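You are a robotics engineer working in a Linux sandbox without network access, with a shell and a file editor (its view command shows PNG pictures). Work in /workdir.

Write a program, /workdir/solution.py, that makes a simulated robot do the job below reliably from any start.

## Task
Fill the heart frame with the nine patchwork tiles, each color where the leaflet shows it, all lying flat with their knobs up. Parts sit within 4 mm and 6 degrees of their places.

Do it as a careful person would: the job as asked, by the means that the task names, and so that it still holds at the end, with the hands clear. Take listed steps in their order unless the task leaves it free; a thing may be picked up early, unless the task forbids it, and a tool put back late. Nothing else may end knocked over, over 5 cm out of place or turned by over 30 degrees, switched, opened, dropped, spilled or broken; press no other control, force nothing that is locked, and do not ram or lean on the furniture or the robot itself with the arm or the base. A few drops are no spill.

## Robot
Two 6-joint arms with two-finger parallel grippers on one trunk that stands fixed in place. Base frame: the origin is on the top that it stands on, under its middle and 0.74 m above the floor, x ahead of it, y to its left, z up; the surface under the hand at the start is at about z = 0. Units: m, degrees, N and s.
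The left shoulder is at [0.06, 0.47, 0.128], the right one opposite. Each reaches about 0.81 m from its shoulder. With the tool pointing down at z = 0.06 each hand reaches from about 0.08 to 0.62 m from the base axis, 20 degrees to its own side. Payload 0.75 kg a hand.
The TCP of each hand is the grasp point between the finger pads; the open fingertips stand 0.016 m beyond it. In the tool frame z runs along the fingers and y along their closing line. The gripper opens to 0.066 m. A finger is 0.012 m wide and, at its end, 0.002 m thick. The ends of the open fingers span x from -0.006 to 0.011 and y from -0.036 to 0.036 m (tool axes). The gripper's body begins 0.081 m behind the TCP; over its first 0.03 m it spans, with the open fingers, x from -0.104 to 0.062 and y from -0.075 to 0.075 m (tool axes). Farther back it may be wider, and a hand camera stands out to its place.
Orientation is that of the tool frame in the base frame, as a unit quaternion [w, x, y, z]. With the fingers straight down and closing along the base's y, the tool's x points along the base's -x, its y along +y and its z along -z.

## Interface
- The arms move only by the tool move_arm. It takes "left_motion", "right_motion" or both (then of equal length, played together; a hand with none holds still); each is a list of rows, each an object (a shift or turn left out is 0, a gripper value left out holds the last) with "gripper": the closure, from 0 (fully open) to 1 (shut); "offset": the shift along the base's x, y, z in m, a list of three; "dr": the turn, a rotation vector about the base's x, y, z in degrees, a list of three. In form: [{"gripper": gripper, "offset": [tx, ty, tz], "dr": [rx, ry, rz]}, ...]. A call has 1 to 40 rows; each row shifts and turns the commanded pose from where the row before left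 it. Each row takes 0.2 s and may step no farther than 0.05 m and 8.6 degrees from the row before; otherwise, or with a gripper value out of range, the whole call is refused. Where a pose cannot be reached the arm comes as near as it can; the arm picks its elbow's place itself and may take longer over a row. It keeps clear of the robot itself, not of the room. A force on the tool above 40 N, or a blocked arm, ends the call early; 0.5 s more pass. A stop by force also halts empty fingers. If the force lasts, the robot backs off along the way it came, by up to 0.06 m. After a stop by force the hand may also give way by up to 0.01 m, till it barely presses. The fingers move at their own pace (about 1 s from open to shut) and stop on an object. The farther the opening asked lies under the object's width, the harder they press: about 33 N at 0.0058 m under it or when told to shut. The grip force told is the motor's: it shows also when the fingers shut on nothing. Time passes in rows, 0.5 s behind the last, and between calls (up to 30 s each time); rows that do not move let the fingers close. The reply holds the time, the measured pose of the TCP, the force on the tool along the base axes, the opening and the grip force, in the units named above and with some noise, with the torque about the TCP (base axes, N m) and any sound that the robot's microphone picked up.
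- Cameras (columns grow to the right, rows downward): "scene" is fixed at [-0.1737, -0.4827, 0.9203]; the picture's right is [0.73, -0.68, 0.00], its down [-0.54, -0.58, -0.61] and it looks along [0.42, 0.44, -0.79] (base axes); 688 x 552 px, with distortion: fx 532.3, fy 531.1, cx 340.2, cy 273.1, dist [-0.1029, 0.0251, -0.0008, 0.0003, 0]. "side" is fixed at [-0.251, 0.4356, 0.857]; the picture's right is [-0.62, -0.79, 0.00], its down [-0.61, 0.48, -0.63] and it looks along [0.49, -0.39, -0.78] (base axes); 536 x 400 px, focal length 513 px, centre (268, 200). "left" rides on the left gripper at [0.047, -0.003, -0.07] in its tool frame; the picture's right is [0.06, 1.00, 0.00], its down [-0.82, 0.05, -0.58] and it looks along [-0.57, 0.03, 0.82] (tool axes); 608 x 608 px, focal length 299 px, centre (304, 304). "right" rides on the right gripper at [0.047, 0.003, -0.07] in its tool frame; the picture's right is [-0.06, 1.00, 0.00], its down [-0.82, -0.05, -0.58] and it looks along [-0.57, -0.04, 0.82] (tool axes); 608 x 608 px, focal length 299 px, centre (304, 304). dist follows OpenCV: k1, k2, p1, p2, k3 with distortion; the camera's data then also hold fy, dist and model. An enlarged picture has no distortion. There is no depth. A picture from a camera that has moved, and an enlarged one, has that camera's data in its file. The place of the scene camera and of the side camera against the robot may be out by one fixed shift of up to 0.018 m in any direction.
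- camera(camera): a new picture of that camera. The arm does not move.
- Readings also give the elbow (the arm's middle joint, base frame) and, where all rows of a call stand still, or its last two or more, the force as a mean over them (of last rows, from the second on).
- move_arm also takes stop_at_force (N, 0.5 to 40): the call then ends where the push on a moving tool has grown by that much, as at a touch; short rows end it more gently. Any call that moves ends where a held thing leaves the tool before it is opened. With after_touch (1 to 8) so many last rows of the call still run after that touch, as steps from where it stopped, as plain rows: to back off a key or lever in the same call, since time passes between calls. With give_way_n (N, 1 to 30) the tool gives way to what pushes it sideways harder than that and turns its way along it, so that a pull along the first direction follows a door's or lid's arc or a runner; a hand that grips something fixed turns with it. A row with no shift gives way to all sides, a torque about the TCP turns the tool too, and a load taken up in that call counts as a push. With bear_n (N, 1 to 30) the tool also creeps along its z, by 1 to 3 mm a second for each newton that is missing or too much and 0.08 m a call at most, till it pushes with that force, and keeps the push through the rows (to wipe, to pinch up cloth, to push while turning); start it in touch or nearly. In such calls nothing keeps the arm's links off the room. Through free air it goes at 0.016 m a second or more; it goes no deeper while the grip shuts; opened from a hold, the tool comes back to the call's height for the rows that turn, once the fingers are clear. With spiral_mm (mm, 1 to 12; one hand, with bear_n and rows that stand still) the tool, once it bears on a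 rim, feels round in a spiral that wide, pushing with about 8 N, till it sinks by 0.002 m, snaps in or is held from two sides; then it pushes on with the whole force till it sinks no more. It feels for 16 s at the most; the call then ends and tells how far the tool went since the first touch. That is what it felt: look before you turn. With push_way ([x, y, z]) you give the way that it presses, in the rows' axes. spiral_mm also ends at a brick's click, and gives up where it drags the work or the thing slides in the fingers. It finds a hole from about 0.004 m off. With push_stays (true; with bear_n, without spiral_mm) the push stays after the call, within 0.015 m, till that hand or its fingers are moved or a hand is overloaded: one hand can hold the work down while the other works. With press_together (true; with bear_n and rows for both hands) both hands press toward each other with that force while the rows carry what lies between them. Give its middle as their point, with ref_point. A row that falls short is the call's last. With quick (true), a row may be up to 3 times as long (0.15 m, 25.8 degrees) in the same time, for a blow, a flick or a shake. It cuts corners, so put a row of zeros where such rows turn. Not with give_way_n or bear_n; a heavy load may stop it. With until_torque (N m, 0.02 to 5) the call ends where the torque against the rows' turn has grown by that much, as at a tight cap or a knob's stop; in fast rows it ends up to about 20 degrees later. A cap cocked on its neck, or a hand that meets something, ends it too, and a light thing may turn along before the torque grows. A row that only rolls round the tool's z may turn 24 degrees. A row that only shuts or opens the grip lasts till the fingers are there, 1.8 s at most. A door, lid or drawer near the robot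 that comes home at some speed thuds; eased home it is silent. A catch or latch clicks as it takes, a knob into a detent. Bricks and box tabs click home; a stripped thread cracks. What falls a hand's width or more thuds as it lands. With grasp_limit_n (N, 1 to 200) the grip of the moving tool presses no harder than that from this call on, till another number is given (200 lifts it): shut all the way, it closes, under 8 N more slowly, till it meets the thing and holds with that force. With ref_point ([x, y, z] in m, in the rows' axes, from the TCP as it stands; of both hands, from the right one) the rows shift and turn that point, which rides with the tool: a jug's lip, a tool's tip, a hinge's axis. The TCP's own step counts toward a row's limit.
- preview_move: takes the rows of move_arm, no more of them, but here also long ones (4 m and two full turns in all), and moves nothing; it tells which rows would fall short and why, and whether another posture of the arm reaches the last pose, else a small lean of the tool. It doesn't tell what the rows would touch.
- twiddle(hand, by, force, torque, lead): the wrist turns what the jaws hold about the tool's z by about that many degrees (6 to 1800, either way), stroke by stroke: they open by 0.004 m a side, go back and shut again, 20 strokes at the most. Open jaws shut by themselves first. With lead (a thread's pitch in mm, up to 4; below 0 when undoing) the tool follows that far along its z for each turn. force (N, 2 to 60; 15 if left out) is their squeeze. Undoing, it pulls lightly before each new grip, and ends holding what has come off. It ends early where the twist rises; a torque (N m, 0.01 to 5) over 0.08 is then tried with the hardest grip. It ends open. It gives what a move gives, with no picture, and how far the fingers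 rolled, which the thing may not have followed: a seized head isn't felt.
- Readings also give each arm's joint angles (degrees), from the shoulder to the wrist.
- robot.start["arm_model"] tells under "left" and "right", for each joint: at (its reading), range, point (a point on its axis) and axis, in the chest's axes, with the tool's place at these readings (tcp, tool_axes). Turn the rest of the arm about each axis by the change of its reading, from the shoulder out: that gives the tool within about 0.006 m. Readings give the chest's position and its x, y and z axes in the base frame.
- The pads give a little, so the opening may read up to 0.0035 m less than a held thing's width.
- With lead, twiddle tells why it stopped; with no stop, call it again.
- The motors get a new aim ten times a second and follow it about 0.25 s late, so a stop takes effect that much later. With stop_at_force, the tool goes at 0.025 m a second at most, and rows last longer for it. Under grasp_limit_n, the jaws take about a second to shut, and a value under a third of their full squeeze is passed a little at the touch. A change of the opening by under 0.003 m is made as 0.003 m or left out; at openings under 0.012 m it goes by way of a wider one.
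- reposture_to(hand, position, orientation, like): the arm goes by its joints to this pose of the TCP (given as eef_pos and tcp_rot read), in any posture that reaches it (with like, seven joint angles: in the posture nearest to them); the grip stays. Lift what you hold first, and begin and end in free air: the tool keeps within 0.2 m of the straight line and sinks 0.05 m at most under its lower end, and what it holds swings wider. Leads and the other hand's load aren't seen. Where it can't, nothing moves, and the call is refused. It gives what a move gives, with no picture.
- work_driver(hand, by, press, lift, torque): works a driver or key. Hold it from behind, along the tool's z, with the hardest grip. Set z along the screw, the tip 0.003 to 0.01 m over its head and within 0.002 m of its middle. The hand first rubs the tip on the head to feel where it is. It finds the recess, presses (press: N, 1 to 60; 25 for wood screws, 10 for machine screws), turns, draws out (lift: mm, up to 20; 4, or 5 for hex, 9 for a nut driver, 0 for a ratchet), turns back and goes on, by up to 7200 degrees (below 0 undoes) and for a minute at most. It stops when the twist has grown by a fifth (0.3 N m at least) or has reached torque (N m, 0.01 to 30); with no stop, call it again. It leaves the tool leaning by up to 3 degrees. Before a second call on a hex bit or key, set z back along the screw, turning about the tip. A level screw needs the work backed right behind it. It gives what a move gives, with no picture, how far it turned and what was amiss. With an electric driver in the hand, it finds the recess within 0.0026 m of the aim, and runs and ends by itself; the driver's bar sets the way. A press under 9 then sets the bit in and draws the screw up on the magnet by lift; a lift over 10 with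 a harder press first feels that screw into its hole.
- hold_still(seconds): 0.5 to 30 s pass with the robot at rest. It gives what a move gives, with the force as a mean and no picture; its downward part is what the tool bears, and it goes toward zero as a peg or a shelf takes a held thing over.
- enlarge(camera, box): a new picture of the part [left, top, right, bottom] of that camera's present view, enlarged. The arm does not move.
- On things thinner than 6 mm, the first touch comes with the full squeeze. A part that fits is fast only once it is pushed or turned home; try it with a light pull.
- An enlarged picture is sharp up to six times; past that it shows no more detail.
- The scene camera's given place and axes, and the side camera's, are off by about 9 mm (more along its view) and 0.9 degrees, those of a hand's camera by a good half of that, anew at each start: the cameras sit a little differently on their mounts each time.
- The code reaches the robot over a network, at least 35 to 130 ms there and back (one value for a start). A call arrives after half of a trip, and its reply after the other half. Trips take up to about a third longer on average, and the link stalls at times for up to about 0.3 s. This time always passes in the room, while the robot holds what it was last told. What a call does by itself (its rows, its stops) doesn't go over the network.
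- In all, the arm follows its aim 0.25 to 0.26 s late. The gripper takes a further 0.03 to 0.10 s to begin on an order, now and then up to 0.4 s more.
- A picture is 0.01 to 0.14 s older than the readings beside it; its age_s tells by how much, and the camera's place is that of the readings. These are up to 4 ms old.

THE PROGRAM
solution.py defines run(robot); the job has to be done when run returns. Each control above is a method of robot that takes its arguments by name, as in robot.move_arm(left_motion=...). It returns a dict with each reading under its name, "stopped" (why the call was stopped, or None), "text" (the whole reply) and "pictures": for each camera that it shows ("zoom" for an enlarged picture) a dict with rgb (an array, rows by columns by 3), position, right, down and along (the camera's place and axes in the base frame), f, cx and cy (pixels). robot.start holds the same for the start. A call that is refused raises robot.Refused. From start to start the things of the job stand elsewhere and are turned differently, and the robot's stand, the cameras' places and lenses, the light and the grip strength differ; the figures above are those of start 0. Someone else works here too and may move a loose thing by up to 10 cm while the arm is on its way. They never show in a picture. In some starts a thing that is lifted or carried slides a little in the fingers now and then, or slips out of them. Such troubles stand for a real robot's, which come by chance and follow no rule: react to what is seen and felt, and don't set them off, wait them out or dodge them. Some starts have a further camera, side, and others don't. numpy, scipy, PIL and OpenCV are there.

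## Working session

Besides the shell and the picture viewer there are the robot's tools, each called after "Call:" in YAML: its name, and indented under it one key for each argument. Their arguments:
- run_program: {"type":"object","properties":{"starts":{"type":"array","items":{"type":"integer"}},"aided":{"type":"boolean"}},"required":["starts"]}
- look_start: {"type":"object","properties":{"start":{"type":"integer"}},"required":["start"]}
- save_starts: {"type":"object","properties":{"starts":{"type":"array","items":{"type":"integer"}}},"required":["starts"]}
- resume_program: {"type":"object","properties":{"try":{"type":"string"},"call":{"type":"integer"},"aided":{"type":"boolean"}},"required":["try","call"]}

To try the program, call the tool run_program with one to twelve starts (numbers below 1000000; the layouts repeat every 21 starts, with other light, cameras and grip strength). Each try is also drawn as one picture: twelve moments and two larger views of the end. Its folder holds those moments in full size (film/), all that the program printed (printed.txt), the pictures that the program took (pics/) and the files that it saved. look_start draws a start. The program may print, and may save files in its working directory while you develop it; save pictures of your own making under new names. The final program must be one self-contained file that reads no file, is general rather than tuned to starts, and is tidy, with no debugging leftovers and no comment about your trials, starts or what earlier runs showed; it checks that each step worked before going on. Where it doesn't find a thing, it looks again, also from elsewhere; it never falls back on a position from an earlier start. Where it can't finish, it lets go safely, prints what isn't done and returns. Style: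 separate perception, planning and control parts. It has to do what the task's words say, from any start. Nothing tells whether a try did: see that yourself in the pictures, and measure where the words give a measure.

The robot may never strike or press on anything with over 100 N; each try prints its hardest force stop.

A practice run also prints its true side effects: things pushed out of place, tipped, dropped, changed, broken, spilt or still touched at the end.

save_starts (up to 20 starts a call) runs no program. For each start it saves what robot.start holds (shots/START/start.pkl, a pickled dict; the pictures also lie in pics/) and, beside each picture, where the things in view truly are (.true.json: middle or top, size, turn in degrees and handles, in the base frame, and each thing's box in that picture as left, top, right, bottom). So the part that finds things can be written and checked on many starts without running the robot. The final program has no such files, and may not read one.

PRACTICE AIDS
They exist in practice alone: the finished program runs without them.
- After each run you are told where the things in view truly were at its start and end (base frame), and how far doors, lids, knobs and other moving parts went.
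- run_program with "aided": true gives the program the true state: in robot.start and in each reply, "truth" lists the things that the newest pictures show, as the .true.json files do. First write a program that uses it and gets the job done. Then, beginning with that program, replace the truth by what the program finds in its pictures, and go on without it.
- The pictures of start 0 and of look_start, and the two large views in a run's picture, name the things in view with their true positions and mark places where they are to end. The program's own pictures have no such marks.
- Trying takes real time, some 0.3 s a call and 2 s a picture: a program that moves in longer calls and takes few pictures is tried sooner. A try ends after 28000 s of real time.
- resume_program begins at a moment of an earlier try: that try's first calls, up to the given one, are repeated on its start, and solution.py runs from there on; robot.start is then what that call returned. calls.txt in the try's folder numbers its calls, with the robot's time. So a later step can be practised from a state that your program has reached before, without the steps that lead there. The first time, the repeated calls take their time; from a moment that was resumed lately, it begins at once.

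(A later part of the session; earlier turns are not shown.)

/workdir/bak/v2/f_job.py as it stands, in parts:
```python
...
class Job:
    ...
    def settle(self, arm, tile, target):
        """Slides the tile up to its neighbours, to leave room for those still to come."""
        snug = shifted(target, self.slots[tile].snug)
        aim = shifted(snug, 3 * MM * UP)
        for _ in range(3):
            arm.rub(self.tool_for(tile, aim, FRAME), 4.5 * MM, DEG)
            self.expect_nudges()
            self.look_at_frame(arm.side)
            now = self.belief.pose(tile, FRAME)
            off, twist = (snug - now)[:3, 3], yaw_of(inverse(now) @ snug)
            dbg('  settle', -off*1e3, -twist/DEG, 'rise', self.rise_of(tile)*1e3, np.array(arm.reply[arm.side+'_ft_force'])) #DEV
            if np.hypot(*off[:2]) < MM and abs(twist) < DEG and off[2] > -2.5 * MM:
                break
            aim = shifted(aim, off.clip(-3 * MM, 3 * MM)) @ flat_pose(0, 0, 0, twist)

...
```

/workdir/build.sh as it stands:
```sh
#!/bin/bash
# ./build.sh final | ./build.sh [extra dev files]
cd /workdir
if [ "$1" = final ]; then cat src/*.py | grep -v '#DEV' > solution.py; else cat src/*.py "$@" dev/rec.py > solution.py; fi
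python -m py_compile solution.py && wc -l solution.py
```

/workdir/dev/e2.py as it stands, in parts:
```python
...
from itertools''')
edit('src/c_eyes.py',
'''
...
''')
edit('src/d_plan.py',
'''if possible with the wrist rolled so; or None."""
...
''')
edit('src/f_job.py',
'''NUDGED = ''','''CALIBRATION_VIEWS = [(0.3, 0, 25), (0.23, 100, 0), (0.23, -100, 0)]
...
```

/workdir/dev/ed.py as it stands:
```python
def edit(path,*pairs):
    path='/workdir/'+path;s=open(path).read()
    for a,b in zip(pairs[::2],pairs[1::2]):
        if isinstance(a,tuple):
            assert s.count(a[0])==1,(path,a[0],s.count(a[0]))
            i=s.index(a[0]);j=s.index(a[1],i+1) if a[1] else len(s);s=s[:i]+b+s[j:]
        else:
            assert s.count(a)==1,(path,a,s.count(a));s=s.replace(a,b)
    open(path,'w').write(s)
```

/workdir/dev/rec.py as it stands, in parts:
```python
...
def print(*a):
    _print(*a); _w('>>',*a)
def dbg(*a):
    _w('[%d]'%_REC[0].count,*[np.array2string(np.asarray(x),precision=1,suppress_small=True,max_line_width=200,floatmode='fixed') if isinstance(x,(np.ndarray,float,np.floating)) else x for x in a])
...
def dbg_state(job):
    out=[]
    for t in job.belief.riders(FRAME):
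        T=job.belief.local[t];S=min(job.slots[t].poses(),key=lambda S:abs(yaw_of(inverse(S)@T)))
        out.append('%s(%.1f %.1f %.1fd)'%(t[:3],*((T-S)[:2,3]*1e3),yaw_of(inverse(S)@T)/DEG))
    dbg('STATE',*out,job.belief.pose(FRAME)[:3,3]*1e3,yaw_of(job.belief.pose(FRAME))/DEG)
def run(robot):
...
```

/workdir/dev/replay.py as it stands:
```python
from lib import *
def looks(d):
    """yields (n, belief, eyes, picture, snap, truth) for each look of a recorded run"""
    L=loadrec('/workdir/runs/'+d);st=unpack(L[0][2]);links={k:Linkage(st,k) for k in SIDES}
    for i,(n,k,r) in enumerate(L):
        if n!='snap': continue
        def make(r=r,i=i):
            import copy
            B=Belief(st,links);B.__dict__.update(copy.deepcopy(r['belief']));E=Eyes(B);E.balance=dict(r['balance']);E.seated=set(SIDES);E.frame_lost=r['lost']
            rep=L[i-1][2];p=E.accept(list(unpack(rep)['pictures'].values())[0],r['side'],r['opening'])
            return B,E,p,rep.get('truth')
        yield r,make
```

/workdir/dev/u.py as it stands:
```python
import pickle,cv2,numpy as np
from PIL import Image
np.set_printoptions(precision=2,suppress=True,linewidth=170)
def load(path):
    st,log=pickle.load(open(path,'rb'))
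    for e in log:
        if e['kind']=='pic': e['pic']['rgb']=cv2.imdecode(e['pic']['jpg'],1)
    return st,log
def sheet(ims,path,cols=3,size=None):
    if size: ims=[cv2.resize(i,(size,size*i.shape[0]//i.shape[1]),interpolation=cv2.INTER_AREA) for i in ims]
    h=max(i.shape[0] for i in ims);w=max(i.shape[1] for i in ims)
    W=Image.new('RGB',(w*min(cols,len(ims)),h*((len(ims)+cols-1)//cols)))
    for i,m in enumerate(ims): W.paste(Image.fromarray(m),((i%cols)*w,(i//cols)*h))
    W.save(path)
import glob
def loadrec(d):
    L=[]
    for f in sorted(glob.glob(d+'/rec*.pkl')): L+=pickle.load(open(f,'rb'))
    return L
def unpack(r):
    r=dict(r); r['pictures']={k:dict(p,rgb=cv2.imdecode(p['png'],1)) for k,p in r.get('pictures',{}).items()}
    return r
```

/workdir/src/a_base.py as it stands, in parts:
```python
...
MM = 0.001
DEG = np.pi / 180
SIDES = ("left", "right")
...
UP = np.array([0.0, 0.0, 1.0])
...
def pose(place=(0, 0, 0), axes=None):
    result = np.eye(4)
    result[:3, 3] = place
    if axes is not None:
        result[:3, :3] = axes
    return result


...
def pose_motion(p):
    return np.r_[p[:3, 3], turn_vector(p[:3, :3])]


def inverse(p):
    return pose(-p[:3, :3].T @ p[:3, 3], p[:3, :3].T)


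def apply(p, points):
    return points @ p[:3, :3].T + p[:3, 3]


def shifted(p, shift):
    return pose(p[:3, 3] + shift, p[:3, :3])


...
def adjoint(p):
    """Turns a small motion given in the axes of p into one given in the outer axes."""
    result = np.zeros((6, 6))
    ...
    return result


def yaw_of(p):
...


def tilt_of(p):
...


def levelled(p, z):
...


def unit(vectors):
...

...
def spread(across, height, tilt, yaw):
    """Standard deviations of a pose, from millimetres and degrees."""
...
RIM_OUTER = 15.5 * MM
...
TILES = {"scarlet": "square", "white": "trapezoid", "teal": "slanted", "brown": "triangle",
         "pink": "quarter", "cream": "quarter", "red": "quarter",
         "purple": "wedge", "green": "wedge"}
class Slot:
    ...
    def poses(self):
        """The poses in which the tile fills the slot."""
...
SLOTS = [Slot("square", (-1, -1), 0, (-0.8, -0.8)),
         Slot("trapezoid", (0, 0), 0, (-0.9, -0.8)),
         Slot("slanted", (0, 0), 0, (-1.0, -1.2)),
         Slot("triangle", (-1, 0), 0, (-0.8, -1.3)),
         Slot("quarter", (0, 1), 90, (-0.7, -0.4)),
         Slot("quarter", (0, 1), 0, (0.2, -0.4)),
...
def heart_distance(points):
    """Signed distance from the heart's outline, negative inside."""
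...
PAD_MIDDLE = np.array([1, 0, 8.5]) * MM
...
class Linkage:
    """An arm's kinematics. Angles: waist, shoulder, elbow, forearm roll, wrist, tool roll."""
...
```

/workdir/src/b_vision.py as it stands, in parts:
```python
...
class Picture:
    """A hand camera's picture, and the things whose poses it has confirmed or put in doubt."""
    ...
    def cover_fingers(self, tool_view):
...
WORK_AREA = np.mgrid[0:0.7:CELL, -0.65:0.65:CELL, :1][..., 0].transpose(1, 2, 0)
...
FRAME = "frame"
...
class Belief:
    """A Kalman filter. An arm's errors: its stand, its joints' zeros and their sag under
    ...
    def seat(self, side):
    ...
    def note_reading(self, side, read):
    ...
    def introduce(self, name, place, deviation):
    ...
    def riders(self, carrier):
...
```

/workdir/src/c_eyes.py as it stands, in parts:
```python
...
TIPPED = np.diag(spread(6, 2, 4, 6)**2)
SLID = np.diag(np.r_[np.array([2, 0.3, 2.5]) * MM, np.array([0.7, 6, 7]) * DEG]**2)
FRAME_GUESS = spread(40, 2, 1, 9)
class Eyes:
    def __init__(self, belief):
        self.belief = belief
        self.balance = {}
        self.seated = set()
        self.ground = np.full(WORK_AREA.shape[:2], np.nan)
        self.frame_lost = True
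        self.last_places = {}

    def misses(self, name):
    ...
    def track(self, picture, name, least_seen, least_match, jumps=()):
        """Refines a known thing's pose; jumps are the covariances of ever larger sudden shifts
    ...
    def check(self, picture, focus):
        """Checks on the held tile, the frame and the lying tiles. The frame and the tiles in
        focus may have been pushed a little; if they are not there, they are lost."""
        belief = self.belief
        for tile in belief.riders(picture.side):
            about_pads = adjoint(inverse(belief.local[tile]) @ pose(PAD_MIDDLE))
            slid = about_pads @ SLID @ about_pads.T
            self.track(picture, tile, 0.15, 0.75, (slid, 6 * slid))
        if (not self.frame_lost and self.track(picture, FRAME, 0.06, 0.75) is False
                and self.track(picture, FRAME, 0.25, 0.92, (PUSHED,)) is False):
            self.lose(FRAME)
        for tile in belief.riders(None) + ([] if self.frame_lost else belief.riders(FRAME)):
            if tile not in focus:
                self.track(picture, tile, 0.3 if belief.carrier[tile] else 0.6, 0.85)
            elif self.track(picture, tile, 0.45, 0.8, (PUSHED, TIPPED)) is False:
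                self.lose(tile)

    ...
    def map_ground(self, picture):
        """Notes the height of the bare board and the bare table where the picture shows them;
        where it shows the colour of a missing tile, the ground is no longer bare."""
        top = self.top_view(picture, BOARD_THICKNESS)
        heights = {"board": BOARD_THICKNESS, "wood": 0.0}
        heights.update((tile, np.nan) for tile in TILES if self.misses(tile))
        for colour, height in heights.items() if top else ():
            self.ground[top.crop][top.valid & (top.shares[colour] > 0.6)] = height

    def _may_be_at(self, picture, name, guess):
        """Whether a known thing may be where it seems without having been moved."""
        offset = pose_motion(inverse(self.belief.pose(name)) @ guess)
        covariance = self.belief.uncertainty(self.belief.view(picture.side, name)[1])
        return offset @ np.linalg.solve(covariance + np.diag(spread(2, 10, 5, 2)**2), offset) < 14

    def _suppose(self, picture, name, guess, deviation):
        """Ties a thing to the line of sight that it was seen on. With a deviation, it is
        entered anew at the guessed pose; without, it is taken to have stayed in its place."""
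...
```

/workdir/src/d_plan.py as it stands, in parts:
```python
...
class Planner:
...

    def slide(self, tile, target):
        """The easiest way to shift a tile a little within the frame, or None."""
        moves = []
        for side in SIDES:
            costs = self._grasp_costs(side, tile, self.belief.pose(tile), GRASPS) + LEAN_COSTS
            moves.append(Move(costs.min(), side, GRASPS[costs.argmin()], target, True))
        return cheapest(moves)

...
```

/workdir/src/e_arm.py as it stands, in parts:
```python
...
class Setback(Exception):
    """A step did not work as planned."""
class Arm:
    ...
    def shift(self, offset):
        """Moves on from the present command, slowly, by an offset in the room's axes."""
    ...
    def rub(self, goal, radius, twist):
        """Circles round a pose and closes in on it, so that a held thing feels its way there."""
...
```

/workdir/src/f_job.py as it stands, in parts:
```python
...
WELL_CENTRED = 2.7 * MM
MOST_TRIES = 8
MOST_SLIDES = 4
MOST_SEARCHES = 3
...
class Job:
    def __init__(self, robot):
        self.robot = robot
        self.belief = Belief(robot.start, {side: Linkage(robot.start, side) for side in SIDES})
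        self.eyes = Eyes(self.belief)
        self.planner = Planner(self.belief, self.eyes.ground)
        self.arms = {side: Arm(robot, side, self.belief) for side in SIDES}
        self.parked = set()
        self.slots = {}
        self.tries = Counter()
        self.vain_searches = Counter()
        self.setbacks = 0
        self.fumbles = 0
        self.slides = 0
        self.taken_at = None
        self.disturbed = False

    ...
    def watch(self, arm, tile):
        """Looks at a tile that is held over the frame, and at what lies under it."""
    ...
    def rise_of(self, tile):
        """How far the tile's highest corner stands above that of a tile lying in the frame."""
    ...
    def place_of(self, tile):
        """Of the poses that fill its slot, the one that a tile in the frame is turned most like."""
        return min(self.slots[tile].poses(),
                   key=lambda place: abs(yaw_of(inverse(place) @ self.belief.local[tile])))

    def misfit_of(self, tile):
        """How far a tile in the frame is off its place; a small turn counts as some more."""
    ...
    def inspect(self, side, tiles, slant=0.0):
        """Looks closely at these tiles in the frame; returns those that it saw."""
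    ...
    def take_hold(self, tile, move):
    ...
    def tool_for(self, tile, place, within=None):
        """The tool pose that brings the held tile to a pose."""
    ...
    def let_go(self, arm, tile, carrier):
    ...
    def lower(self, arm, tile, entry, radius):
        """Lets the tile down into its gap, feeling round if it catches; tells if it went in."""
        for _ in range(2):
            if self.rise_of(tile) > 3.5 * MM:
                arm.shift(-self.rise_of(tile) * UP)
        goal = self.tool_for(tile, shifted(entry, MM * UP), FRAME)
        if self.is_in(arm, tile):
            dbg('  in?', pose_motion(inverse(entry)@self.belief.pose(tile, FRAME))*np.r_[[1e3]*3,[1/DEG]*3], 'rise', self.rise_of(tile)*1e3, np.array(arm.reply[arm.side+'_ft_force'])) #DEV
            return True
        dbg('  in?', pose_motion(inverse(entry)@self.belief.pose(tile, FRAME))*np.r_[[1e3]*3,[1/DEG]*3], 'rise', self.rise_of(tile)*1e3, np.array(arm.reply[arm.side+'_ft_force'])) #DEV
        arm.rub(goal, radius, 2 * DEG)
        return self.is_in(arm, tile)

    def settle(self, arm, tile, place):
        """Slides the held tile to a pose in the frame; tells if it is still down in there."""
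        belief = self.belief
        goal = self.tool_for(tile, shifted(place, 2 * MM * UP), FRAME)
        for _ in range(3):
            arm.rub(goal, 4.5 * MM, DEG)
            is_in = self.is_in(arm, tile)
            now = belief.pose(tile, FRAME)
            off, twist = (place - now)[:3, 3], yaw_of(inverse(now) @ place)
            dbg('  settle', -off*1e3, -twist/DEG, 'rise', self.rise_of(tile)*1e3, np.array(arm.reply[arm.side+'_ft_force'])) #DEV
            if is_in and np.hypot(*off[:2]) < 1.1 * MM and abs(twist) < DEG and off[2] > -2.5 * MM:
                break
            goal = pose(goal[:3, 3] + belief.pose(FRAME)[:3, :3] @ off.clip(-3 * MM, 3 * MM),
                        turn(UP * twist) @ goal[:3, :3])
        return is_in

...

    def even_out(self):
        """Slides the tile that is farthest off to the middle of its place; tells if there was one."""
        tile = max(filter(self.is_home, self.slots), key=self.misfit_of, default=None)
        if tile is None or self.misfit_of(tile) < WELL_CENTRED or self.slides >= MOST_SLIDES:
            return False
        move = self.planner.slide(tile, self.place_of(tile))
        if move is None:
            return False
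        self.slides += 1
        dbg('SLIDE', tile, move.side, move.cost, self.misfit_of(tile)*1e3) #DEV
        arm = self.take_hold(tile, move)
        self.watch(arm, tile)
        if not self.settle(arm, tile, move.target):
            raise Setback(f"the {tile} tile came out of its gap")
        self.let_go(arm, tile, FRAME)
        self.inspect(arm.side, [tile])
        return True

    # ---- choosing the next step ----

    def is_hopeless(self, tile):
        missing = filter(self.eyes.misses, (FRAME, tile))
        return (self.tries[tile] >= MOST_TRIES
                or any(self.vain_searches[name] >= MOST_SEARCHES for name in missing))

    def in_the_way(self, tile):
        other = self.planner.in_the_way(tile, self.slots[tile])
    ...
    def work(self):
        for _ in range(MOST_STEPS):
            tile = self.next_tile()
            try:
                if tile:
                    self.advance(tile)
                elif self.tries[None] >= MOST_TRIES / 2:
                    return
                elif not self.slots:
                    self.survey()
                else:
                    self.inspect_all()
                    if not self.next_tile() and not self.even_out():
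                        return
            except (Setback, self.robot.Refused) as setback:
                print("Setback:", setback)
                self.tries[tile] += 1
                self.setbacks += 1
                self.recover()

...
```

```bash
cd /workdir/dev && python - <<'EOF'
import cv2,glob,json
from u import sheet
print(glob.glob('../shots/11/pics/*'))
ims=[cv2.imread('../shots/11/pics/000_scene.png')[:,:,::-1]]
fs=sorted(glob.glob('../runs/022_start620/ov*.jpg'))
print([f[-9:] for f in fs[:8]])
ims+=[cv2.imread(f)[:,:,::-1] for f in fs[:5]]
sheet([i.copy() for i in ims],'../tmp/a.png',3,size=520)
for t in json.load(open('../shots/11/pics/000_scene.true.json')):
    if 'tile' not in str(t)[:60]: print(t)
EOF
```

```text
['../shots/11/pics/000_scene.png', '../shots/11/pics/000_left.json', '../shots/11/pics/000_left.png', '../shots/11/pics/000_side.true.json', '../shots/11/pics/000_scene.json', '../shots/11/pics/000_scene.true.json', '../shots/11/pics/000_right.true.json', '../shots/11/pics/000_right.png', '../shots/11/pics/000_left.true.json', '../shots/11/pics/000_side.json', '../shots/11/pics/000_right.json', '../shots/11/pics/000_side.png']
['ov003.jpg', 'ov005.jpg', 'ov007.jpg', 'ov009.jpg', 'ov011.jpg', 'ov014.jpg', 'ov016.jpg', 'ov018.jpg']
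time_s
things
```

View /workdir/tmp/a.png

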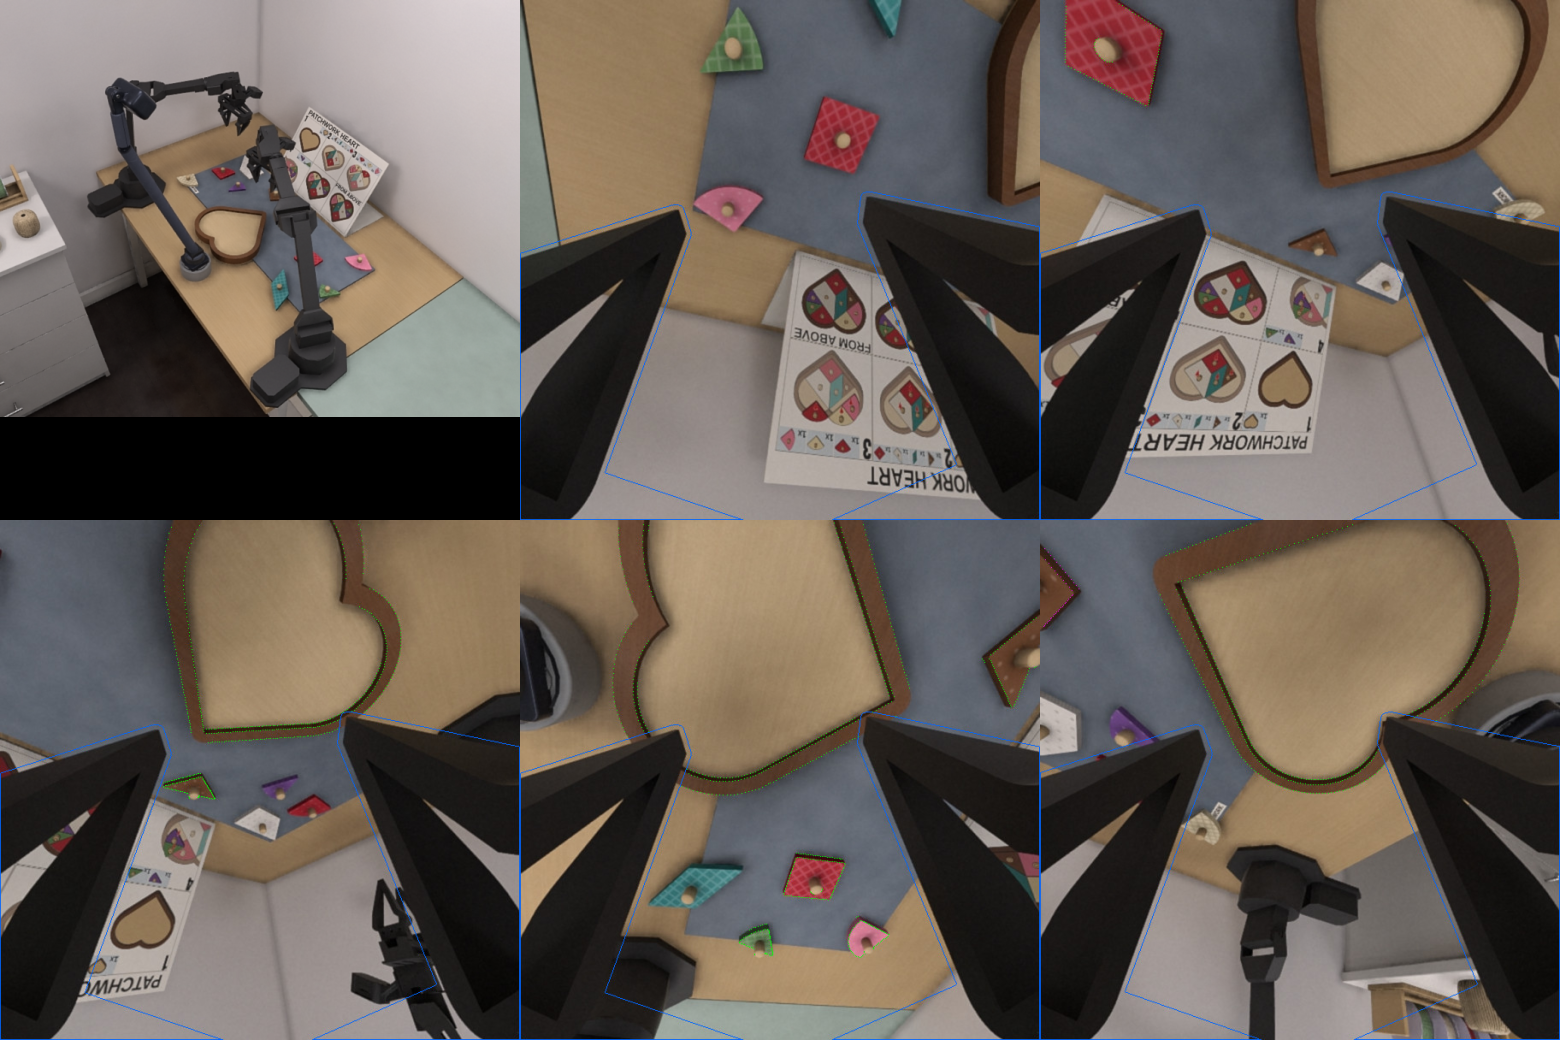

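```bash
cd /workdir/dev && cat t_check.py; cat > t_rock.py <<'EOF'
from lib import *
import pickle,copy
np.set_printoptions(precision=1,suppress=True,linewidth=200,floatmode='fixed')
R=np.diag(spread(1.5,1.5,3,1)**2)
def one(d):
    L=loadrec(d);st=unpack(L[0][2]);out=[];n=0
    links={s:Linkage(st,s) for s in SIDES}
    for i,(k,kw,r) in enumerate(L):
        if k!='snap' or r['lost']: continue
        b=Belief(st,links);b.__dict__.update(copy.deepcopy(r['belief']))
        held=b.riders(r['side'])
        if not held or b.pose(held[0],FRAME)[2,3]>0.035 or heart_distance(b.pose(held[0],FRAME)[:3,3])>0: continue
        e=Eyes(b);e.balance=r['balance'];e.seated=r['seated'];e.frame_lost=False
        data=list(unpack(L[i-1][2])['pictures'].values())[0]
        p=Picture(data,r['side'],r['opening']);p.cover_fingers(inverse(b.seat(r['side'])))
        ab=adjoint(inverse(b.local[held[0]])@pose(PAD_MIDDLE));sl=ab@SLID@ab.T
        e.track(p,held[0],0.15,0.75,(sl,6*sl))
        F=b.pose(FRAME);z=b.pose(held[0],FRAME)[2,3]
        ok=e.track(p,FRAME,0.06,0.75,(R,));f=e.last;n+=1
        if f.jumped or ok is False: out.append('%d %s z %.1f %s seen %.2f match %.2f ratio %.2f %s'%(r['n'],held[0],z*1e3,ok,f.seen,f.match,f.ratio,pose_motion(inverse(F)@b.pose(FRAME))*np.r_[[1e3]*3,[1/DEG]*3]))
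    return d,n,out
from multiprocessing import Pool
for d,n,out in Pool(4).map(one,sorted(sum((glob.glob('/workdir/runs/'+g) for g in sys.argv[1:]),[]))):
    print(d[-12:],n,*out,sep='\n  ' if out else ' ')
EOF
OMP_NUM_THREADS=1 python t_rock.py '022_*' '015_start3[0-7]'
```

```text
from replay import *
for d in sys.argv[1:]:
  for r,make in looks(d):
    B,E,p,tr=make();f=r['tile'];f=[f] if isinstance(f,str) else f or []
    if r['opening']>0.06 and f and B.carrier.get(f[0])==FRAME: f=B.riders(FRAME)
    held=B.riders(p.side);lost=E.frame_lost
    E.check(p,f)
    bad=[t for t in held if t not in p.confirmed]+[t for t in f if E.misses(t)]+([FRAME] if E.frame_lost and not lost else [])
    if held and B.knows(FRAME) and heart_distance(B.pose(held[0],FRAME)[:3,3])<0 and len(p.confirmed)<2: bad.append('nothing')
    bad+=['rise %s %.1f'%(t,z) for t in f if B.carrier.get(t)==FRAME for z in [apply(B.local[t],at_height(tile_shape(t).corners,0))[:,2].max()*1e3+.5] if z>2.5]
    if bad or any(x.ok is False and n==FRAME for n,x,v in getattr(p,'fits',[])): print(d[-7:],r['n'],bad,' '.join('%s%s:%d/%d/%.0f'%('' if f.ok else '!',n[:3],f.seen*100,f.match*100,f.maha) for n,f,v in p.fits if f.ok is False))
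/015_start30 52
/015_start31
  43
  258 red z 4.5 False seen 0.10 match 0.93 ratio 0.99 [0.0 0.0 0.0 0.0 0.0 0.0]
/015_start32
  50
  217 cream z -4.1 True seen 0.24 match 1.00 ratio 2.60 [ 1.6  1.6  1.4 -2.9  3.1 -0.0]
  219 cream z -1.4 True seen 0.25 match 1.00 ratio 1.87 [ 0.9  0.8  1.1 -1.8  1.6  0.0]
  249 red z -3.1 True seen 0.18 match 1.00 ratio 2.18 [ 1.3  0.7  1.2 -3.5  2.6  0.5]
  251 red z -0.6 True seen 0.17 match 1.00 ratio 1.38 [ 0.9  0.4  0.6 -1.7  1.3 -0.0]
  253 red z -1.9 True seen 0.17 match 1.00 ratio 1.59 [ 1.4  1.0  0.5 -2.2  1.7 -0.1]
  304 green z 6.3 True seen 0.17 match 0.97 ratio 5.86 [ 1.4  0.9  1.8 -3.6  3.1  0.7]
  311 green z -0.1 True seen 0.11 match 1.00 ratio 8.63 [ 0.2  1.1  1.9 -3.3  2.5  1.0]
  313 green z -1.7 True seen 0.10 match 1.00 ratio 11.14 [-0.7  0.9  1.7 -3.8  2.5  0.9]
  315 green z -0.4 True seen 0.16 match 1.00 ratio 1.66 [ 0.1 -0.5  1.1 -1.0  1.1  0.1]
/015_start33
  52
  91 white z 1.4 False seen 0.10 match 0.67 ratio 1.02 [0.0 0.0 0.0 0.0 0.0 0.0]
/015_start34 51
/015_start35
  46
  85 white z 1.2 True seen 0.09 match 0.88 ratio 1.22 [ 0.5 -2.0  0.0  1.4  0.0 -0.2]
/015_start36
  56
  203 cream z 13.2 True seen 0.21 match 1.00 ratio 1.09 [-0.5  0.8 -0.1 -0.1 -0.2 -0.1]
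  240 teal z -0.2 True seen 0.10 match 1.00 ratio 1.10 [ 0.1  0.1 -0.3 -0.4  0.2  0.0]
/015_start37 49
022_start557
  70
  173 pink z -0.3 True seen 0.14 match 1.00 ratio 1.17 [ 0.0  0.1  0.7 -0.6  0.4 -0.0]
  208 cream z -4.2 True seen 0.29 match 1.00 ratio 2.64 [ 1.7  1.7  1.9 -3.1  3.4 -0.0]
  229 cream z -2.7 True seen 0.25 match 1.00 ratio 2.21 [ 1.3  1.0  0.4 -1.9  2.4  0.0]
  231 cream z -2.3 True seen 0.26 match 1.00 ratio 2.17 [ 1.2  1.3  0.5 -2.0  2.3  0.1]
  323 red z -2.3 True seen 0.18 match 1.00 ratio 2.38 [ 1.4  1.2  1.3 -3.1  2.3  0.1]
  325 red z -3.2 True seen 0.18 match 1.00 ratio 2.49 [ 1.3  1.2  1.1 -3.5  2.6  0.6]
  402 green z 0.2 True seen 0.14 match 1.00 ratio 1.37 [ 0.8  0.6  0.2 -0.7  0.6  0.0]
  404 green z -2.0 True seen 0.13 match 1.00 ratio 2.21 [ 2.0  1.7  1.1 -3.1  2.8 -0.3]
  406 green z -1.5 True seen 0.13 match 1.00 ratio 2.26 [ 1.4  1.4  0.8 -2.5  2.2 -0.6]
022_start578
  68
  136 teal z 0.7 True seen 0.18 match 0.99 ratio 1.08 [ 0.2 -0.1  0.3 -0.6  0.8 -0.0]
  207 pink z 13.9 True seen 0.10 match 1.00 ratio 1.06 [-0.2  0.3  0.0  0.1 -0.3  0.1]
  246 cream z -4.4 True seen 0.22 match 1.00 ratio 2.52 [ 1.7  1.5  1.2 -2.9  3.1 -0.0]
  248 cream z 0.5 True seen 0.22 match 1.00 ratio 1.18 [ 0.1  0.4  0.1 -0.6  0.4 -0.1]
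  250 cream z -0.8 True seen 0.22 match 1.00 ratio 1.86 [ 0.6  0.6  0.2 -1.1  1.1 -0.2]
  278 teal z -0.0 True seen 0.09 match 1.00 ratio 1.07 [-0.3  0.2  0.3 -0.2 -0.7  0.2]
  336 red z -3.5 True seen 0.17 match 1.00 ratio 2.30 [ 1.6  1.1  1.4 -3.5  2.8  0.7]
  338 red z -1.4 True seen 0.17 match 1.00 ratio 1.63 [ 0.7  0.6  0.8 -2.2  1.7  0.4]
  340 red z 0.2 True seen 0.17 match 1.00 ratio 1.08 [ 0.9  0.1  0.3 -0.7  0.5  0.1]
  413 green z -0.9 True seen 0.10 match 0.98 ratio 1.72 [ 1.6  1.2  0.3 -3.3  2.4  0.1]
  415 green z -2.0 True seen 0.09 match 0.98 ratio 1.72 [ 0.9  0.9 -0.1 -3.5  2.5  0.3]
  417 green z -1.4 True seen 0.10 match 0.91 ratio 1.84 [ 0.9  0.7 -0.0 -2.8  2.0  0.4]
022_start599
  61
  60 scarlet z 1.3 True seen 0.15 match 1.00 ratio 1.05 [ 0.1 -1.5  0.1  0.8  0.1 -0.2]
  181 pink z -0.2 True seen 0.14 match 1.00 ratio 1.11 [-0.4  0.4  0.1 -0.5  0.4 -0.0]
  183 pink z -0.3 True seen 0.14 match 1.00 ratio 1.10 [ 0.1  0.2  0.4 -0.6  0.3 -0.1]
  214 cream z -3.9 True seen 0.25 match 1.00 ratio 2.45 [ 1.5  1.2  0.5 -2.3  2.7 -0.0]
  216 cream z -1.2 True seen 0.25 match 1.00 ratio 1.63 [ 0.5  0.8  0.5 -1.5  1.4  0.3]
  242 red z -0.7 True seen 0.18 match 1.00 ratio 1.08 [-0.0  0.3 -0.1 -0.5  0.3 -0.1]
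  244 red z -2.9 True seen 0.18 match 1.00 ratio 2.44 [ 1.5  1.8  0.9 -3.5  2.4  0.0]
  246 red z -1.6 True seen 0.18 match 1.00 ratio 1.78 [ 0.3 -0.0  0.8 -2.3  1.5  0.2]
  301 green z 5.9 True seen 0.15 match 1.00 ratio 6.50 [ 1.6  0.9  1.9 -3.4  3.1  0.6]
  308 green z 3.4 True seen 0.15 match 1.00 ratio 10.62 [ 1.4  1.3  2.3 -3.5  3.1  0.8]
  318 green z -1.3 True seen 0.15 match 1.00 ratio 5.70 [ 1.0  1.0  0.8 -2.2  1.7  0.4]
  320 green z -1.7 True seen 0.15 match 1.00 ratio 1.53 [ 0.3  0.4  0.1 -1.2  0.8 -0.1]
  322 green z -2.0 True seen 0.15 match 1.00 ratio 2.45 [ 1.0  1.1  0.9 -2.4  1.8  0.3]
  364 green z -0.3 True seen 0.16 match 0.95 ratio 1.68 [ 1.0  0.4  0.4 -1.7  1.4  0.2]
  366 green z -1.2 True seen 0.14 match 0.98 ratio 1.61 [ 1.3  0.2  0.2 -2.1  1.6  0.0]
  368 green z -0.5 True seen 0.16 match 0.99 ratio 1.39 [ 1.0  0.1  0.4 -1.5  1.3  0.1]
022_start620
  114
  220 cream z -4.3 True seen 0.28 match 1.00 ratio 3.36 [ 1.4  2.1  2.1 -3.2  3.4 -0.1]
  235 cream z -3.6 True seen 0.26 match 1.00 ratio 3.25 [ 2.0  1.7  1.2 -2.7  3.2  0.0]
  265 teal z 1.0 None seen 0.04 match 1.00 ratio 1.17 [0.0 0.0 0.0 0.0 0.0 0.0]
  300 cream z -3.9 True seen 0.33 match 1.00 ratio 2.72 [ 1.6  1.8  2.5 -3.2  3.3 -0.1]
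  317 cream z -3.7 True seen 0.29 match 0.99 ratio 2.96 [ 1.7  1.4  2.2 -3.2  3.2 -0.1]
  398 cream z -0.7 True seen 0.28 match 0.99 ratio 1.39 [ 0.2  0.3  0.4 -0.7  0.5  0.0]
  400 cream z -4.5 True seen 0.24 match 0.98 ratio 2.77 [ 1.6  1.6  1.7 -3.0  3.1 -0.2]
  402 cream z -3.2 True seen 0.25 match 1.00 ratio 2.63 [ 0.7  1.1  1.1 -2.4  2.5  0.1]
  421 cream z -4.4 True seen 0.23 match 1.00 ratio 2.60 [ 1.6  2.0  1.1 -2.7  3.2 -0.0]
  423 cream z -1.1 True seen 0.23 match 0.99 ratio 1.64 [ 1.2  1.3  0.0 -1.7  1.9 -0.0]
  425 cream z -0.3 True seen 0.25 match 1.00 ratio 1.87 [ 0.2  1.4  1.0 -1.3  1.5  0.1]
  455 red z -3.3 True seen 0.18 match 1.00 ratio 2.78 [ 1.4  1.1  1.3 -3.5  2.6  0.7]
  457 red z -0.0 True seen 0.17 match 1.00 ratio 1.26 [ 0.9  0.7  0.3 -1.3  0.8  0.2]
  459 red z -2.6 True seen 0.17 match 1.00 ratio 1.96 [ 1.3  0.4  0.8 -2.4  2.0  0.5]
  514 cream z -0.0 True seen 0.28 match 1.00 ratio 1.29 [ 0.3  0.3  0.4 -0.6  0.6 -0.0]
  516 cream z -3.5 True seen 0.25 match 0.99 ratio 2.22 [ 1.1  1.4  2.0 -2.8  2.8 -0.2]
  518 cream z -4.6 True seen 0.25 match 1.00 ratio 2.24 [ 1.3  2.1  2.2 -3.2  3.3 -0.2]
  537 red z 17.9 True seen 0.15 match 0.96 ratio 2.27 [-1.2 -1.3 -0.7  3.5 -2.4 -0.8]
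  541 red z 27.6 True seen 0.15 match 0.99 ratio 2.49 [-0.1 -0.2 -0.9  3.6 -2.4 -0.5]
  543 red z 11.4 True seen 0.12 match 0.98 ratio 2.41 [-0.0 -0.6 -0.9  3.5 -2.4 -0.5]
  545 red z 14.7 True seen 0.16 match 0.99 ratio 2.46 [-0.1 -0.5 -0.8  3.5 -2.4 -0.4]
  547 red z 14.5 True seen 0.15 match 0.94 ratio 2.19 [-0.6 -0.3 -1.0  3.6 -2.5 -0.3]
  607 green z -0.5 True seen 0.12 match 1.00 ratio 1.08 [ 0.4  0.3 -0.2 -0.1  0.2  0.0]
  653 teal z -0.2 True seen 0.10 match 1.00 ratio 1.10 [ 0.9  0.1 -0.5  0.0  0.8  0.1]
  655 teal z -0.2 True seen 0.11 match 1.00 ratio 1.11 [ 0.8  0.2 -0.3 -0.0  1.0  0.0]
022_start641
  134
  177 pink z 12.9 True seen 0.11 match 1.00 ratio 1.12 [-0.3 -0.2 -0.1 -0.2 -0.6  0.2]
  183 pink z -0.3 True seen 0.15 match 1.00 ratio 1.24 [-0.0  0.4  0.6 -0.9  0.7  0.0]
  185 pink z -0.3 True seen 0.16 match 1.00 ratio 1.09 [ 0.2  0.3 -0.1 -0.4  0.7 -0.3]
  212 cream z -4.0 True seen 0.32 match 1.00 ratio 2.78 [ 1.5  1.9  2.2 -3.0  3.3 -0.1]
  231 cream z -4.0 True seen 0.27 match 0.98 ratio 2.90 [ 1.9  1.6  1.1 -2.7  3.2 -0.0]
  292 cream z -3.5 True seen 0.30 match 1.00 ratio 2.68 [ 1.3  1.4  1.7 -2.6  3.2 -0.2]
  307 cream z -4.3 True seen 0.28 match 0.99 ratio 2.61 [ 1.5  1.7  2.3 -3.3  3.4 -0.0]
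  338 teal z 0.1 True seen 0.07 match 1.00 ratio 1.16 [ 0.2  0.4 -0.3 -0.2  0.6 -0.2]
  390 cream z -0.3 True seen 0.30 match 1.00 ratio 1.21 [ 0.2  0.2  0.2 -0.5  0.4  0.0]
  392 cream z -2.7 True seen 0.32 match 0.99 ratio 2.29 [ 1.1  1.1  2.1 -2.6  2.5 -0.2]
  407 cream z -4.1 True seen 0.26 match 0.99 ratio 3.10 [ 1.9  1.4  1.2 -2.7  3.2  0.0]
  468 white z 14.1 True seen 0.14 match 1.00 ratio 1.03 [-0.1 -0.6 -0.2  0.4 -0.1  0.0]
  502 cream z -3.8 True seen 0.27 match 1.00 ratio 2.48 [ 1.7  1.8  2.2 -3.1  3.3 -0.0]
  504 cream z -3.0 True seen 0.27 match 1.00 ratio 2.29 [ 1.2  1.1  1.9 -2.6  2.7  0.2]
  530 red z -0.7 True seen 0.18 match 1.00 ratio 2.05 [ 0.6  1.2  0.8 -2.2  1.5  0.1]
  532 red z -2.9 True seen 0.18 match 1.00 ratio 2.89 [ 0.7  1.2  1.4 -3.6  2.6  0.2]
  534 red z -2.1 True seen 0.18 match 1.00 ratio 2.03 [ 0.1  0.6  1.1 -2.8  2.1  0.3]
  562 purple z 0.1 True seen 0.14 match 1.00 ratio 1.09 [ 0.1 -0.1  0.2 -0.4  0.4  0.3]
  611 green z -0.3 True seen 0.14 match 0.98 ratio 1.15 [ 0.2 -0.0  0.3 -0.7  0.8 -0.0]
  613 green z -1.7 True seen 0.14 match 1.00 ratio 2.01 [ 2.2  0.8  1.0 -3.8  2.8  0.5]
  615 green z -1.7 True seen 0.14 match 1.00 ratio 1.92 [ 1.8  0.0  0.7 -3.4  2.4  0.0]
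  642 pink z -2.0 True seen 0.27 match 0.98 ratio 1.67 [ 0.3  1.7  1.4 -2.9  2.9 -0.9]
  644 pink z -1.6 True seen 0.27 match 1.00 ratio 1.97 [-0.0  1.8  0.9 -2.5  3.1 -0.7]
  661 pink z -1.3 True seen 0.28 match 1.00 ratio 1.94 [ 0.4  1.6  1.2 -2.8  3.0 -0.8]
  695 purple z -0.0 True seen 0.15 match 1.00 ratio 1.42 [ 0.7  0.3  0.1 -0.8  0.7 -0.1]
  697 purple z -0.1 True seen 0.15 match 1.00 ratio 1.38 [ 0.7  0.3  0.1 -0.9  0.5  0.0]
  699 purple z 0.2 True seen 0.16 match 1.00 ratio 1.08 [ 0.6 -0.0  0.2 -0.5  0.2  0.1]
  726 pink z -1.0 True seen 0.14 match 1.00 ratio 1.59 [ 0.4  0.9  0.6 -1.5  1.9 -0.3]
  728 pink z -0.5 True seen 0.14 match 1.00 ratio 1.79 [ 0.6  1.1  0.3 -1.3  2.1 -0.4]
  774 purple z -0.1 True seen 0.14 match 1.00 ratio 1.16 [-0.7 -0.4 -0.2  0.8 -0.5 -0.3]
  776 purple z -0.3 True seen 0.14 match 1.00 ratio 1.18 [-0.5 -0.6 -0.6  0.7 -0.6  0.2]
  815 teal z 0.1 True seen 0.11 match 1.00 ratio 1.14 [ 1.4 -0.5  0.1 -0.1  0.5  0.2]
  817 teal z 0.5 True seen 0.10 match 1.00 ratio 1.13 [ 1.6 -0.5  0.1  0.2  0.3  0.3]
  819 teal z -0.1 True seen 0.10 match 1.00 ratio 1.08 [ 1.1 -0.3  0.0  0.0  0.4  0.2]
022_start662
  100
  49 scarlet z 16.6 True seen 0.09 match 1.00 ratio 1.05 [ 0.5 -0.3  0.4 -0.4 -0.1  0.3]
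  51 scarlet z 11.4 True seen 0.08 match 1.00 ratio 1.34 [ 0.3 -0.3  0.5 -0.6  0.0  0.3]
  53 scarlet z 18.0 True seen 0.13 match 1.00 ratio 1.07 [-0.0 -0.5  0.5 -0.8 -0.2  0.3]
  55 scarlet z 13.1 True seen 0.09 match 1.00 ratio 1.38 [ 0.3 -0.3  0.5 -0.7  0.0  0.3]
  57 scarlet z 9.8 True seen 0.14 match 1.00 ratio 1.16 [-0.2 -0.6  0.6 -0.7 -0.7  0.2]
  64 scarlet z 0.4 True seen 0.15 match 1.00 ratio 1.11 [-0.3 -1.3 -0.0  0.2 -0.6 -0.1]
  93 white z 0.2 True seen 0.11 match 1.00 ratio 1.16 [-0.0  0.1  0.1 -0.5 -0.4  0.3]
  180 pink z 13.6 True seen 0.09 match 1.00 ratio 1.06 [-0.4 -0.1  0.0 -0.0 -0.4  0.2]
  184 pink z -0.7 True seen 0.14 match 1.00 ratio 1.20 [ 0.1  0.6  0.1 -0.6  1.2 -0.3]
  215 cream z -0.1 True seen 0.25 match 0.99 ratio 1.23 [ 0.2  0.2  0.5 -0.5  0.5 -0.0]
  217 cream z -2.8 True seen 0.27 match 1.00 ratio 2.50 [ 1.3  1.4  2.2 -2.6  3.0 -0.2]
  219 cream z -1.3 True seen 0.27 match 1.00 ratio 1.84 [ 0.7  0.4  1.3 -1.6  2.1  0.5]
  247 red z -3.0 True seen 0.19 match 1.00 ratio 3.14 [ 1.4  1.0  1.8 -3.4  2.8  0.7]
  262 red z -2.9 True seen 0.18 match 1.00 ratio 2.96 [ 1.5  1.1  1.7 -3.5  2.8  0.7]
  296 red z -3.2 True seen 0.18 match 1.00 ratio 3.44 [ 1.5  1.0  1.7 -3.6  2.9  0.7]
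  315 red z -2.7 True seen 0.18 match 1.00 ratio 3.15 [ 1.3  1.0  1.8 -3.3  2.8  0.6]
  361 red z -0.5 True seen 0.21 match 1.00 ratio 1.17 [ 0.2  0.4  0.4 -0.6  0.6 -0.1]
  363 red z -3.5 True seen 0.21 match 1.00 ratio 3.19 [ 1.7  0.7  1.5 -2.9  2.7  0.4]
  384 red z -1.0 True seen 0.24 match 1.00 ratio 1.62 [ 0.4  0.5  0.8 -1.1  1.2 -0.0]
  386 red z -2.7 True seen 0.23 match 1.00 ratio 2.01 [ 1.2  1.5  0.5 -1.5  1.6 -0.5]
  420 purple z -0.3 True seen 0.12 match 0.96 ratio 1.06 [-0.1  0.1 -0.2 -0.3  0.3  0.1]
  445 green z 5.3 True seen 0.10 match 1.00 ratio 5.27 [ 0.5  1.1  1.4 -3.6  2.7  0.8]
  501 green z -2.3 True seen 0.13 match 0.98 ratio 2.78 [ 1.4  0.5 -0.1 -2.6  1.7  0.3]
  514 green z 15.4 True seen 0.20 match 1.00 ratio 1.16 [ 0.1  0.2 -0.7 -0.2 -0.2 -0.4]
  516 green z -1.3 True seen 0.15 match 1.00 ratio 2.68 [ 1.2  0.7  0.1 -3.0  1.9  0.7]
  593 green z -1.9 True seen 0.10 match 0.98 ratio 1.48 [ 0.8  0.2  0.2 -1.5  1.1  0.2]
  595 green z -2.1 True seen 0.11 match 1.00 ratio 1.41 [ 0.3 -0.4  0.6 -2.0  1.6  0.1]
  640 cream z -4.0 True seen 0.26 match 1.00 ratio 2.56 [ 1.7  1.6  2.1 -3.1  3.3 -0.0]
  642 cream z -3.6 True seen 0.26 match 1.00 ratio 2.23 [ 1.8  1.5  2.1 -2.9  3.3  0.1]
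  660 teal z 12.9 True seen 0.11 match 0.96 ratio 3.97 [ 0.8  0.4  2.3 -2.9  3.3 -0.6]
  668 teal z 1.4 None seen 0.03 match 1.00 ratio 1.76 [0.0 0.0 0.0 0.0 0.0 0.0]
  670 teal z 0.9 None seen 0.03 match 1.00 ratio 1.76 [0.0 0.0 0.0 0.0 0.0 0.0]
```

```bash
cd /workdir/dev && python - <<'EOF'
from ed import edit
edit('src/c_eyes.py',
'''SLID = np.diag(''','''ROCKED = np.diag(spread(1.5, 1.5, 3, 1)**2)
SLID = np.diag(''',
'''        self.frame_lost = True
        self.last_places = {}''','''        self.frame_lost = True
        self.frame_overhangs = False
        self.last_places = {}''',
'''        if (not self.frame_lost and self.track(picture, FRAME, 0.06, 0.75) is False
''','''        rocking = (ROCKED,) if self.frame_overhangs else ()
        if (not self.frame_lost and self.track(picture, FRAME, 0.06, 0.75, rocking) is False
''',
'''            self.ground[top.crop][top.valid & (top.shares[colour] > 0.6)] = height
''','''            self.ground[top.crop][top.valid & (top.shares[colour] > 0.6)] = height
        if not self.frame_lost:
            self.frame_overhangs = self._share_off_board() > 0.25

    def _share_off_board(self):
        """How much of the ground round the frame lies beyond the board's edge."""
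        beyond = heart_distance(apply(inverse(self.belief.pose(FRAME)), WORK_AREA)) - RIM_OUTER
        around = self.ground[(beyond > 10 * MM) & (beyond < 25 * MM)]
        return (around == 0).sum() / max(np.isfinite(around).sum(), 1)
''')
edit('src/f_job.py',
'''        goal = self.tool_for(tile, shifted(place, 2 * MM * UP), FRAME)
''','''        clearance = 4.5 * MM if self.eyes.frame_overhangs else 2 * MM
        goal = self.tool_for(tile, shifted(place, clearance * UP), FRAME)
''',
('''    def even_out(self''','''    # ---- choosing'''),'''    def centre(self, arm, tile):
        """Slides a tile that is held in the frame to the middle of its place."""
        self.watch(arm, tile)
        if not self.settle(arm, tile, self.place_of(tile)):
            raise Setback(f"the {tile} tile came out of its gap")

    def level_frame(self, arm, tile):
        """Draws a frame that has tipped over the board's edge back onto it, by a tile in it."""
        belief = self.belief
        frame, place = belief.pose(FRAME), self.place_of(tile)
        uphill = -unit(frame[:3, 2] * [1, 1, 0])
        goal = shifted(levelled(frame, frame[2, 3]), 10 * MM * uphill) @ place
        arm.rub(self.tool_for(tile, goal), 2 * MM, 0)
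        for _ in range(2):
            arm.shift(uphill * (uphill @ (goal - belief.pose(tile))[:3, 3]))
            dbg('  drawn', (goal - belief.pose(tile))[:3, 3]*1e3, np.array(arm.reply[arm.side+'_ft_force'])) #DEV
        belief.introduce(FRAME, belief.pose(tile) @ inverse(place), spread(4, 2, 1.5, 3))

    def touch_up(self):
        """Centres the tile that lies farthest off, or levels the frame; tells if it did either."""
        tiles = list(filter(self.is_home, self.slots))
        if not tiles or self.touch_ups >= MOST_TOUCH_UPS:
            return False
        if max(map(self.misfit_of, tiles)) > WELL_CENTRED:
            mend, tile = self.centre, max(tiles, key=self.misfit_of)
        elif self.eyes.frame_overhangs and tilt_of(self.belief.pose(FRAME)) > 2.5 * DEG:
            mend, tile = self.level_frame, max(tiles, key=lambda tile: self.belief.pose(tile)[2, 3])
        else:
            return False
        move = self.planner.hold_in_frame(tile)
        if move is None:
            return False
        self.touch_ups += 1
        dbg('SLIDE', mend.__name__, tile, move.side, move.cost, self.misfit_of(tile)*1e3, tilt_of(self.belief.pose(FRAME))/DEG) #DEV
        arm = self.take_hold(tile, move)
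        mend(arm, tile)
        self.let_go(arm, tile, FRAME)
        self.inspect(arm.side, [tile])
        return True

''',
'''not self.even_out()''','''not self.touch_up()''',
'''MOST_SLIDES = 4''','''MOST_TOUCH_UPS = 6''',
'''self.slides = 0''','''self.touch_ups = 0''',
'''        return min(self.slots[tile].poses(),
                   key=lambda place: abs(yaw_of(inverse(place) @ self.belief.local[tile])))
''','''        now = self.belief.pose(tile, FRAME)
        return min(self.slots[tile].poses(), key=lambda place: abs(yaw_of(inverse(place) @ now)))
''',
"""'rise', self.rise_of(tile)*1e3, np.array(arm.reply[arm.side+'_ft_force'])) #DEV
            if is_in""","""'rise', self.rise_of(tile)*1e3, np.array(arm.reply[arm.side+'_ft_force']), 'tilt', tilt_of(belief.pose(FRAME))/DEG) #DEV
            if is_in""")
edit('src/d_plan.py',
'''    def slide(self, tile, target):
        """The easiest way to shift a tile a little within the frame, or None."""
''','''    def hold_in_frame(self, tile):
        """The easiest way to hold a tile where it lies in the frame, or None."""
''',
'''GRASPS[costs.argmin()], target, True))''','''GRASPS[costs.argmin()], self.belief.local[tile], True))''')
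edit('dev/rec.py',"yaw_of(job.belief.pose(FRAME))/DEG)","tilt_of(job.belief.pose(FRAME))/DEG); dbg('OFFBOARD %.2f'%job.eyes._share_off_board())")
EOF
cat > t_over.py <<'EOF'
from lib import *
import copy
def one(d):
    L=loadrec(d);st=unpack(L[0][2]);out=[];e=None
    links={s:Linkage(st,s) for s in SIDES}
    for i,(k,kw,r) in enumerate(L):
        if k!='snap' or r['opening']<0.06 or r['tile'] or not r['balance']: continue
        b=Belief(st,links);b.__dict__.update(copy.deepcopy(r['belief']))
        e=e or Eyes(b);e.belief=b;e.balance=r['balance'];e.frame_lost=r['lost']
        p=Picture(list(unpack(L[i-1][2])['pictures'].values())[0],r['side'],r['opening']);p.cover_fingers(inverse(b.seat(r['side'])))
        e.map_ground(p)
        if not e.frame_lost and r['n']>18: out.append(e._share_off_board())
    return '%s %.2f..%.2f'%(d.split('start')[1],min(out),max(out))
from multiprocessing import Pool
print(*Pool(4).map(one,sorted(sum((glob.glob('/workdir/runs/'+g) for g in sys.argv[1:]),[]))),sep=' | ')
EOF
OMP_NUM_THREADS=1 python t_over.py '022_*' '015_*' '014_*'; cd ..; ./build.sh; tail -2 runs/022_start620/calls.txt
```

```text
14 0.02..0.04 | 16 0.00..0.00 | 17 0.02..0.15 | 21 0.00..0.07 | 22 0.00..0.00 | 23 0.01..0.03 | 24 0.01..0.04 | 25 0.04..0.12 | 26 0.00..0.01 | 27 0.35..0.39 | 28 0.00..0.09 | 29 0.00..0.01 | 26 0.00..0.03 | 30 0.01..0.12 | 31 0.06..0.15 | 32 0.37..0.45 | 33 0.00..0.00 | 34 0.00..0.01 | 35 0.02..0.03 | 36 0.00..0.02 | 37 0.00..0.01 | 38 0.02..0.19 | 39 0.00..0.14 | 40 0.00..0.01 | 557 0.39..0.43 | 578 0.38..0.44 | 599 0.38..0.49 | 620 0.37..0.42 | 641 0.37..0.45 | 662 0.39..0.45
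2122 solution.py
684 1481.5 s enlarge
685 1486.0 s move_arm
```

```bash
cd /workdir/dev && OMP_NUM_THREADS=1 python t_rock.py '014_start27' | cut -c1-120; grep -h STATE ../runs/014_start27/log.txt | tail -1 | rev | cut -c1-32 | rev; cat > mk_resume.py <<'EOF'
# dev/resumed.py: begins with the belief that a recorded try had at its last look
from u import *
import sys,base64
snaps={}
for d in sys.argv[1:]:
    L=loadrec(d);r=[r for k,kw,r in L if k=='snap'][-1]
    snaps[[r2 for k,kw,r2 in L if k=='move_arm'][-1]['t']]=r
open('resumed.py','w').write('''
import pickle as _p,base64 as _b
_S=_p.loads(_b.b64decode(%r))
def _survey(self):
    r=_S[min(_S,key=lambda t:abs(t-self.robot.start['t']))];read=self.belief.read
    self.belief.__dict__.update(r['belief'])
    for s in SIDES: self.belief.note_reading(s,read[s])
    self.eyes.balance,self.eyes.seated,self.eyes.frame_lost=r['balance'],r['seated'],False
    self.slots=dict(zip(TILES,SLOTS))
Job.survey=_survey
'''%base64.b64encode(pickle.dumps(snaps)))
EOF
python mk_resume.py ../runs/022_start620 ../runs/022_start641 && cd .. && ./build.sh dev/resumed.py
```

```text
/014_start27
  47
  192 cream z 2.8 True seen 0.27 match 1.00 ratio 1.07 [-0.2  0.2 -0.5  0.2 -0.6  0.1]
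  194 cream z 0.6 True seen 0.26 match 1.00 ratio 1.09 [ 0.0  0.1 -0.8  0.2 -0.7 -0.1]
2132 solution.pybash: rev: command not found
bash: rev: command not found
```

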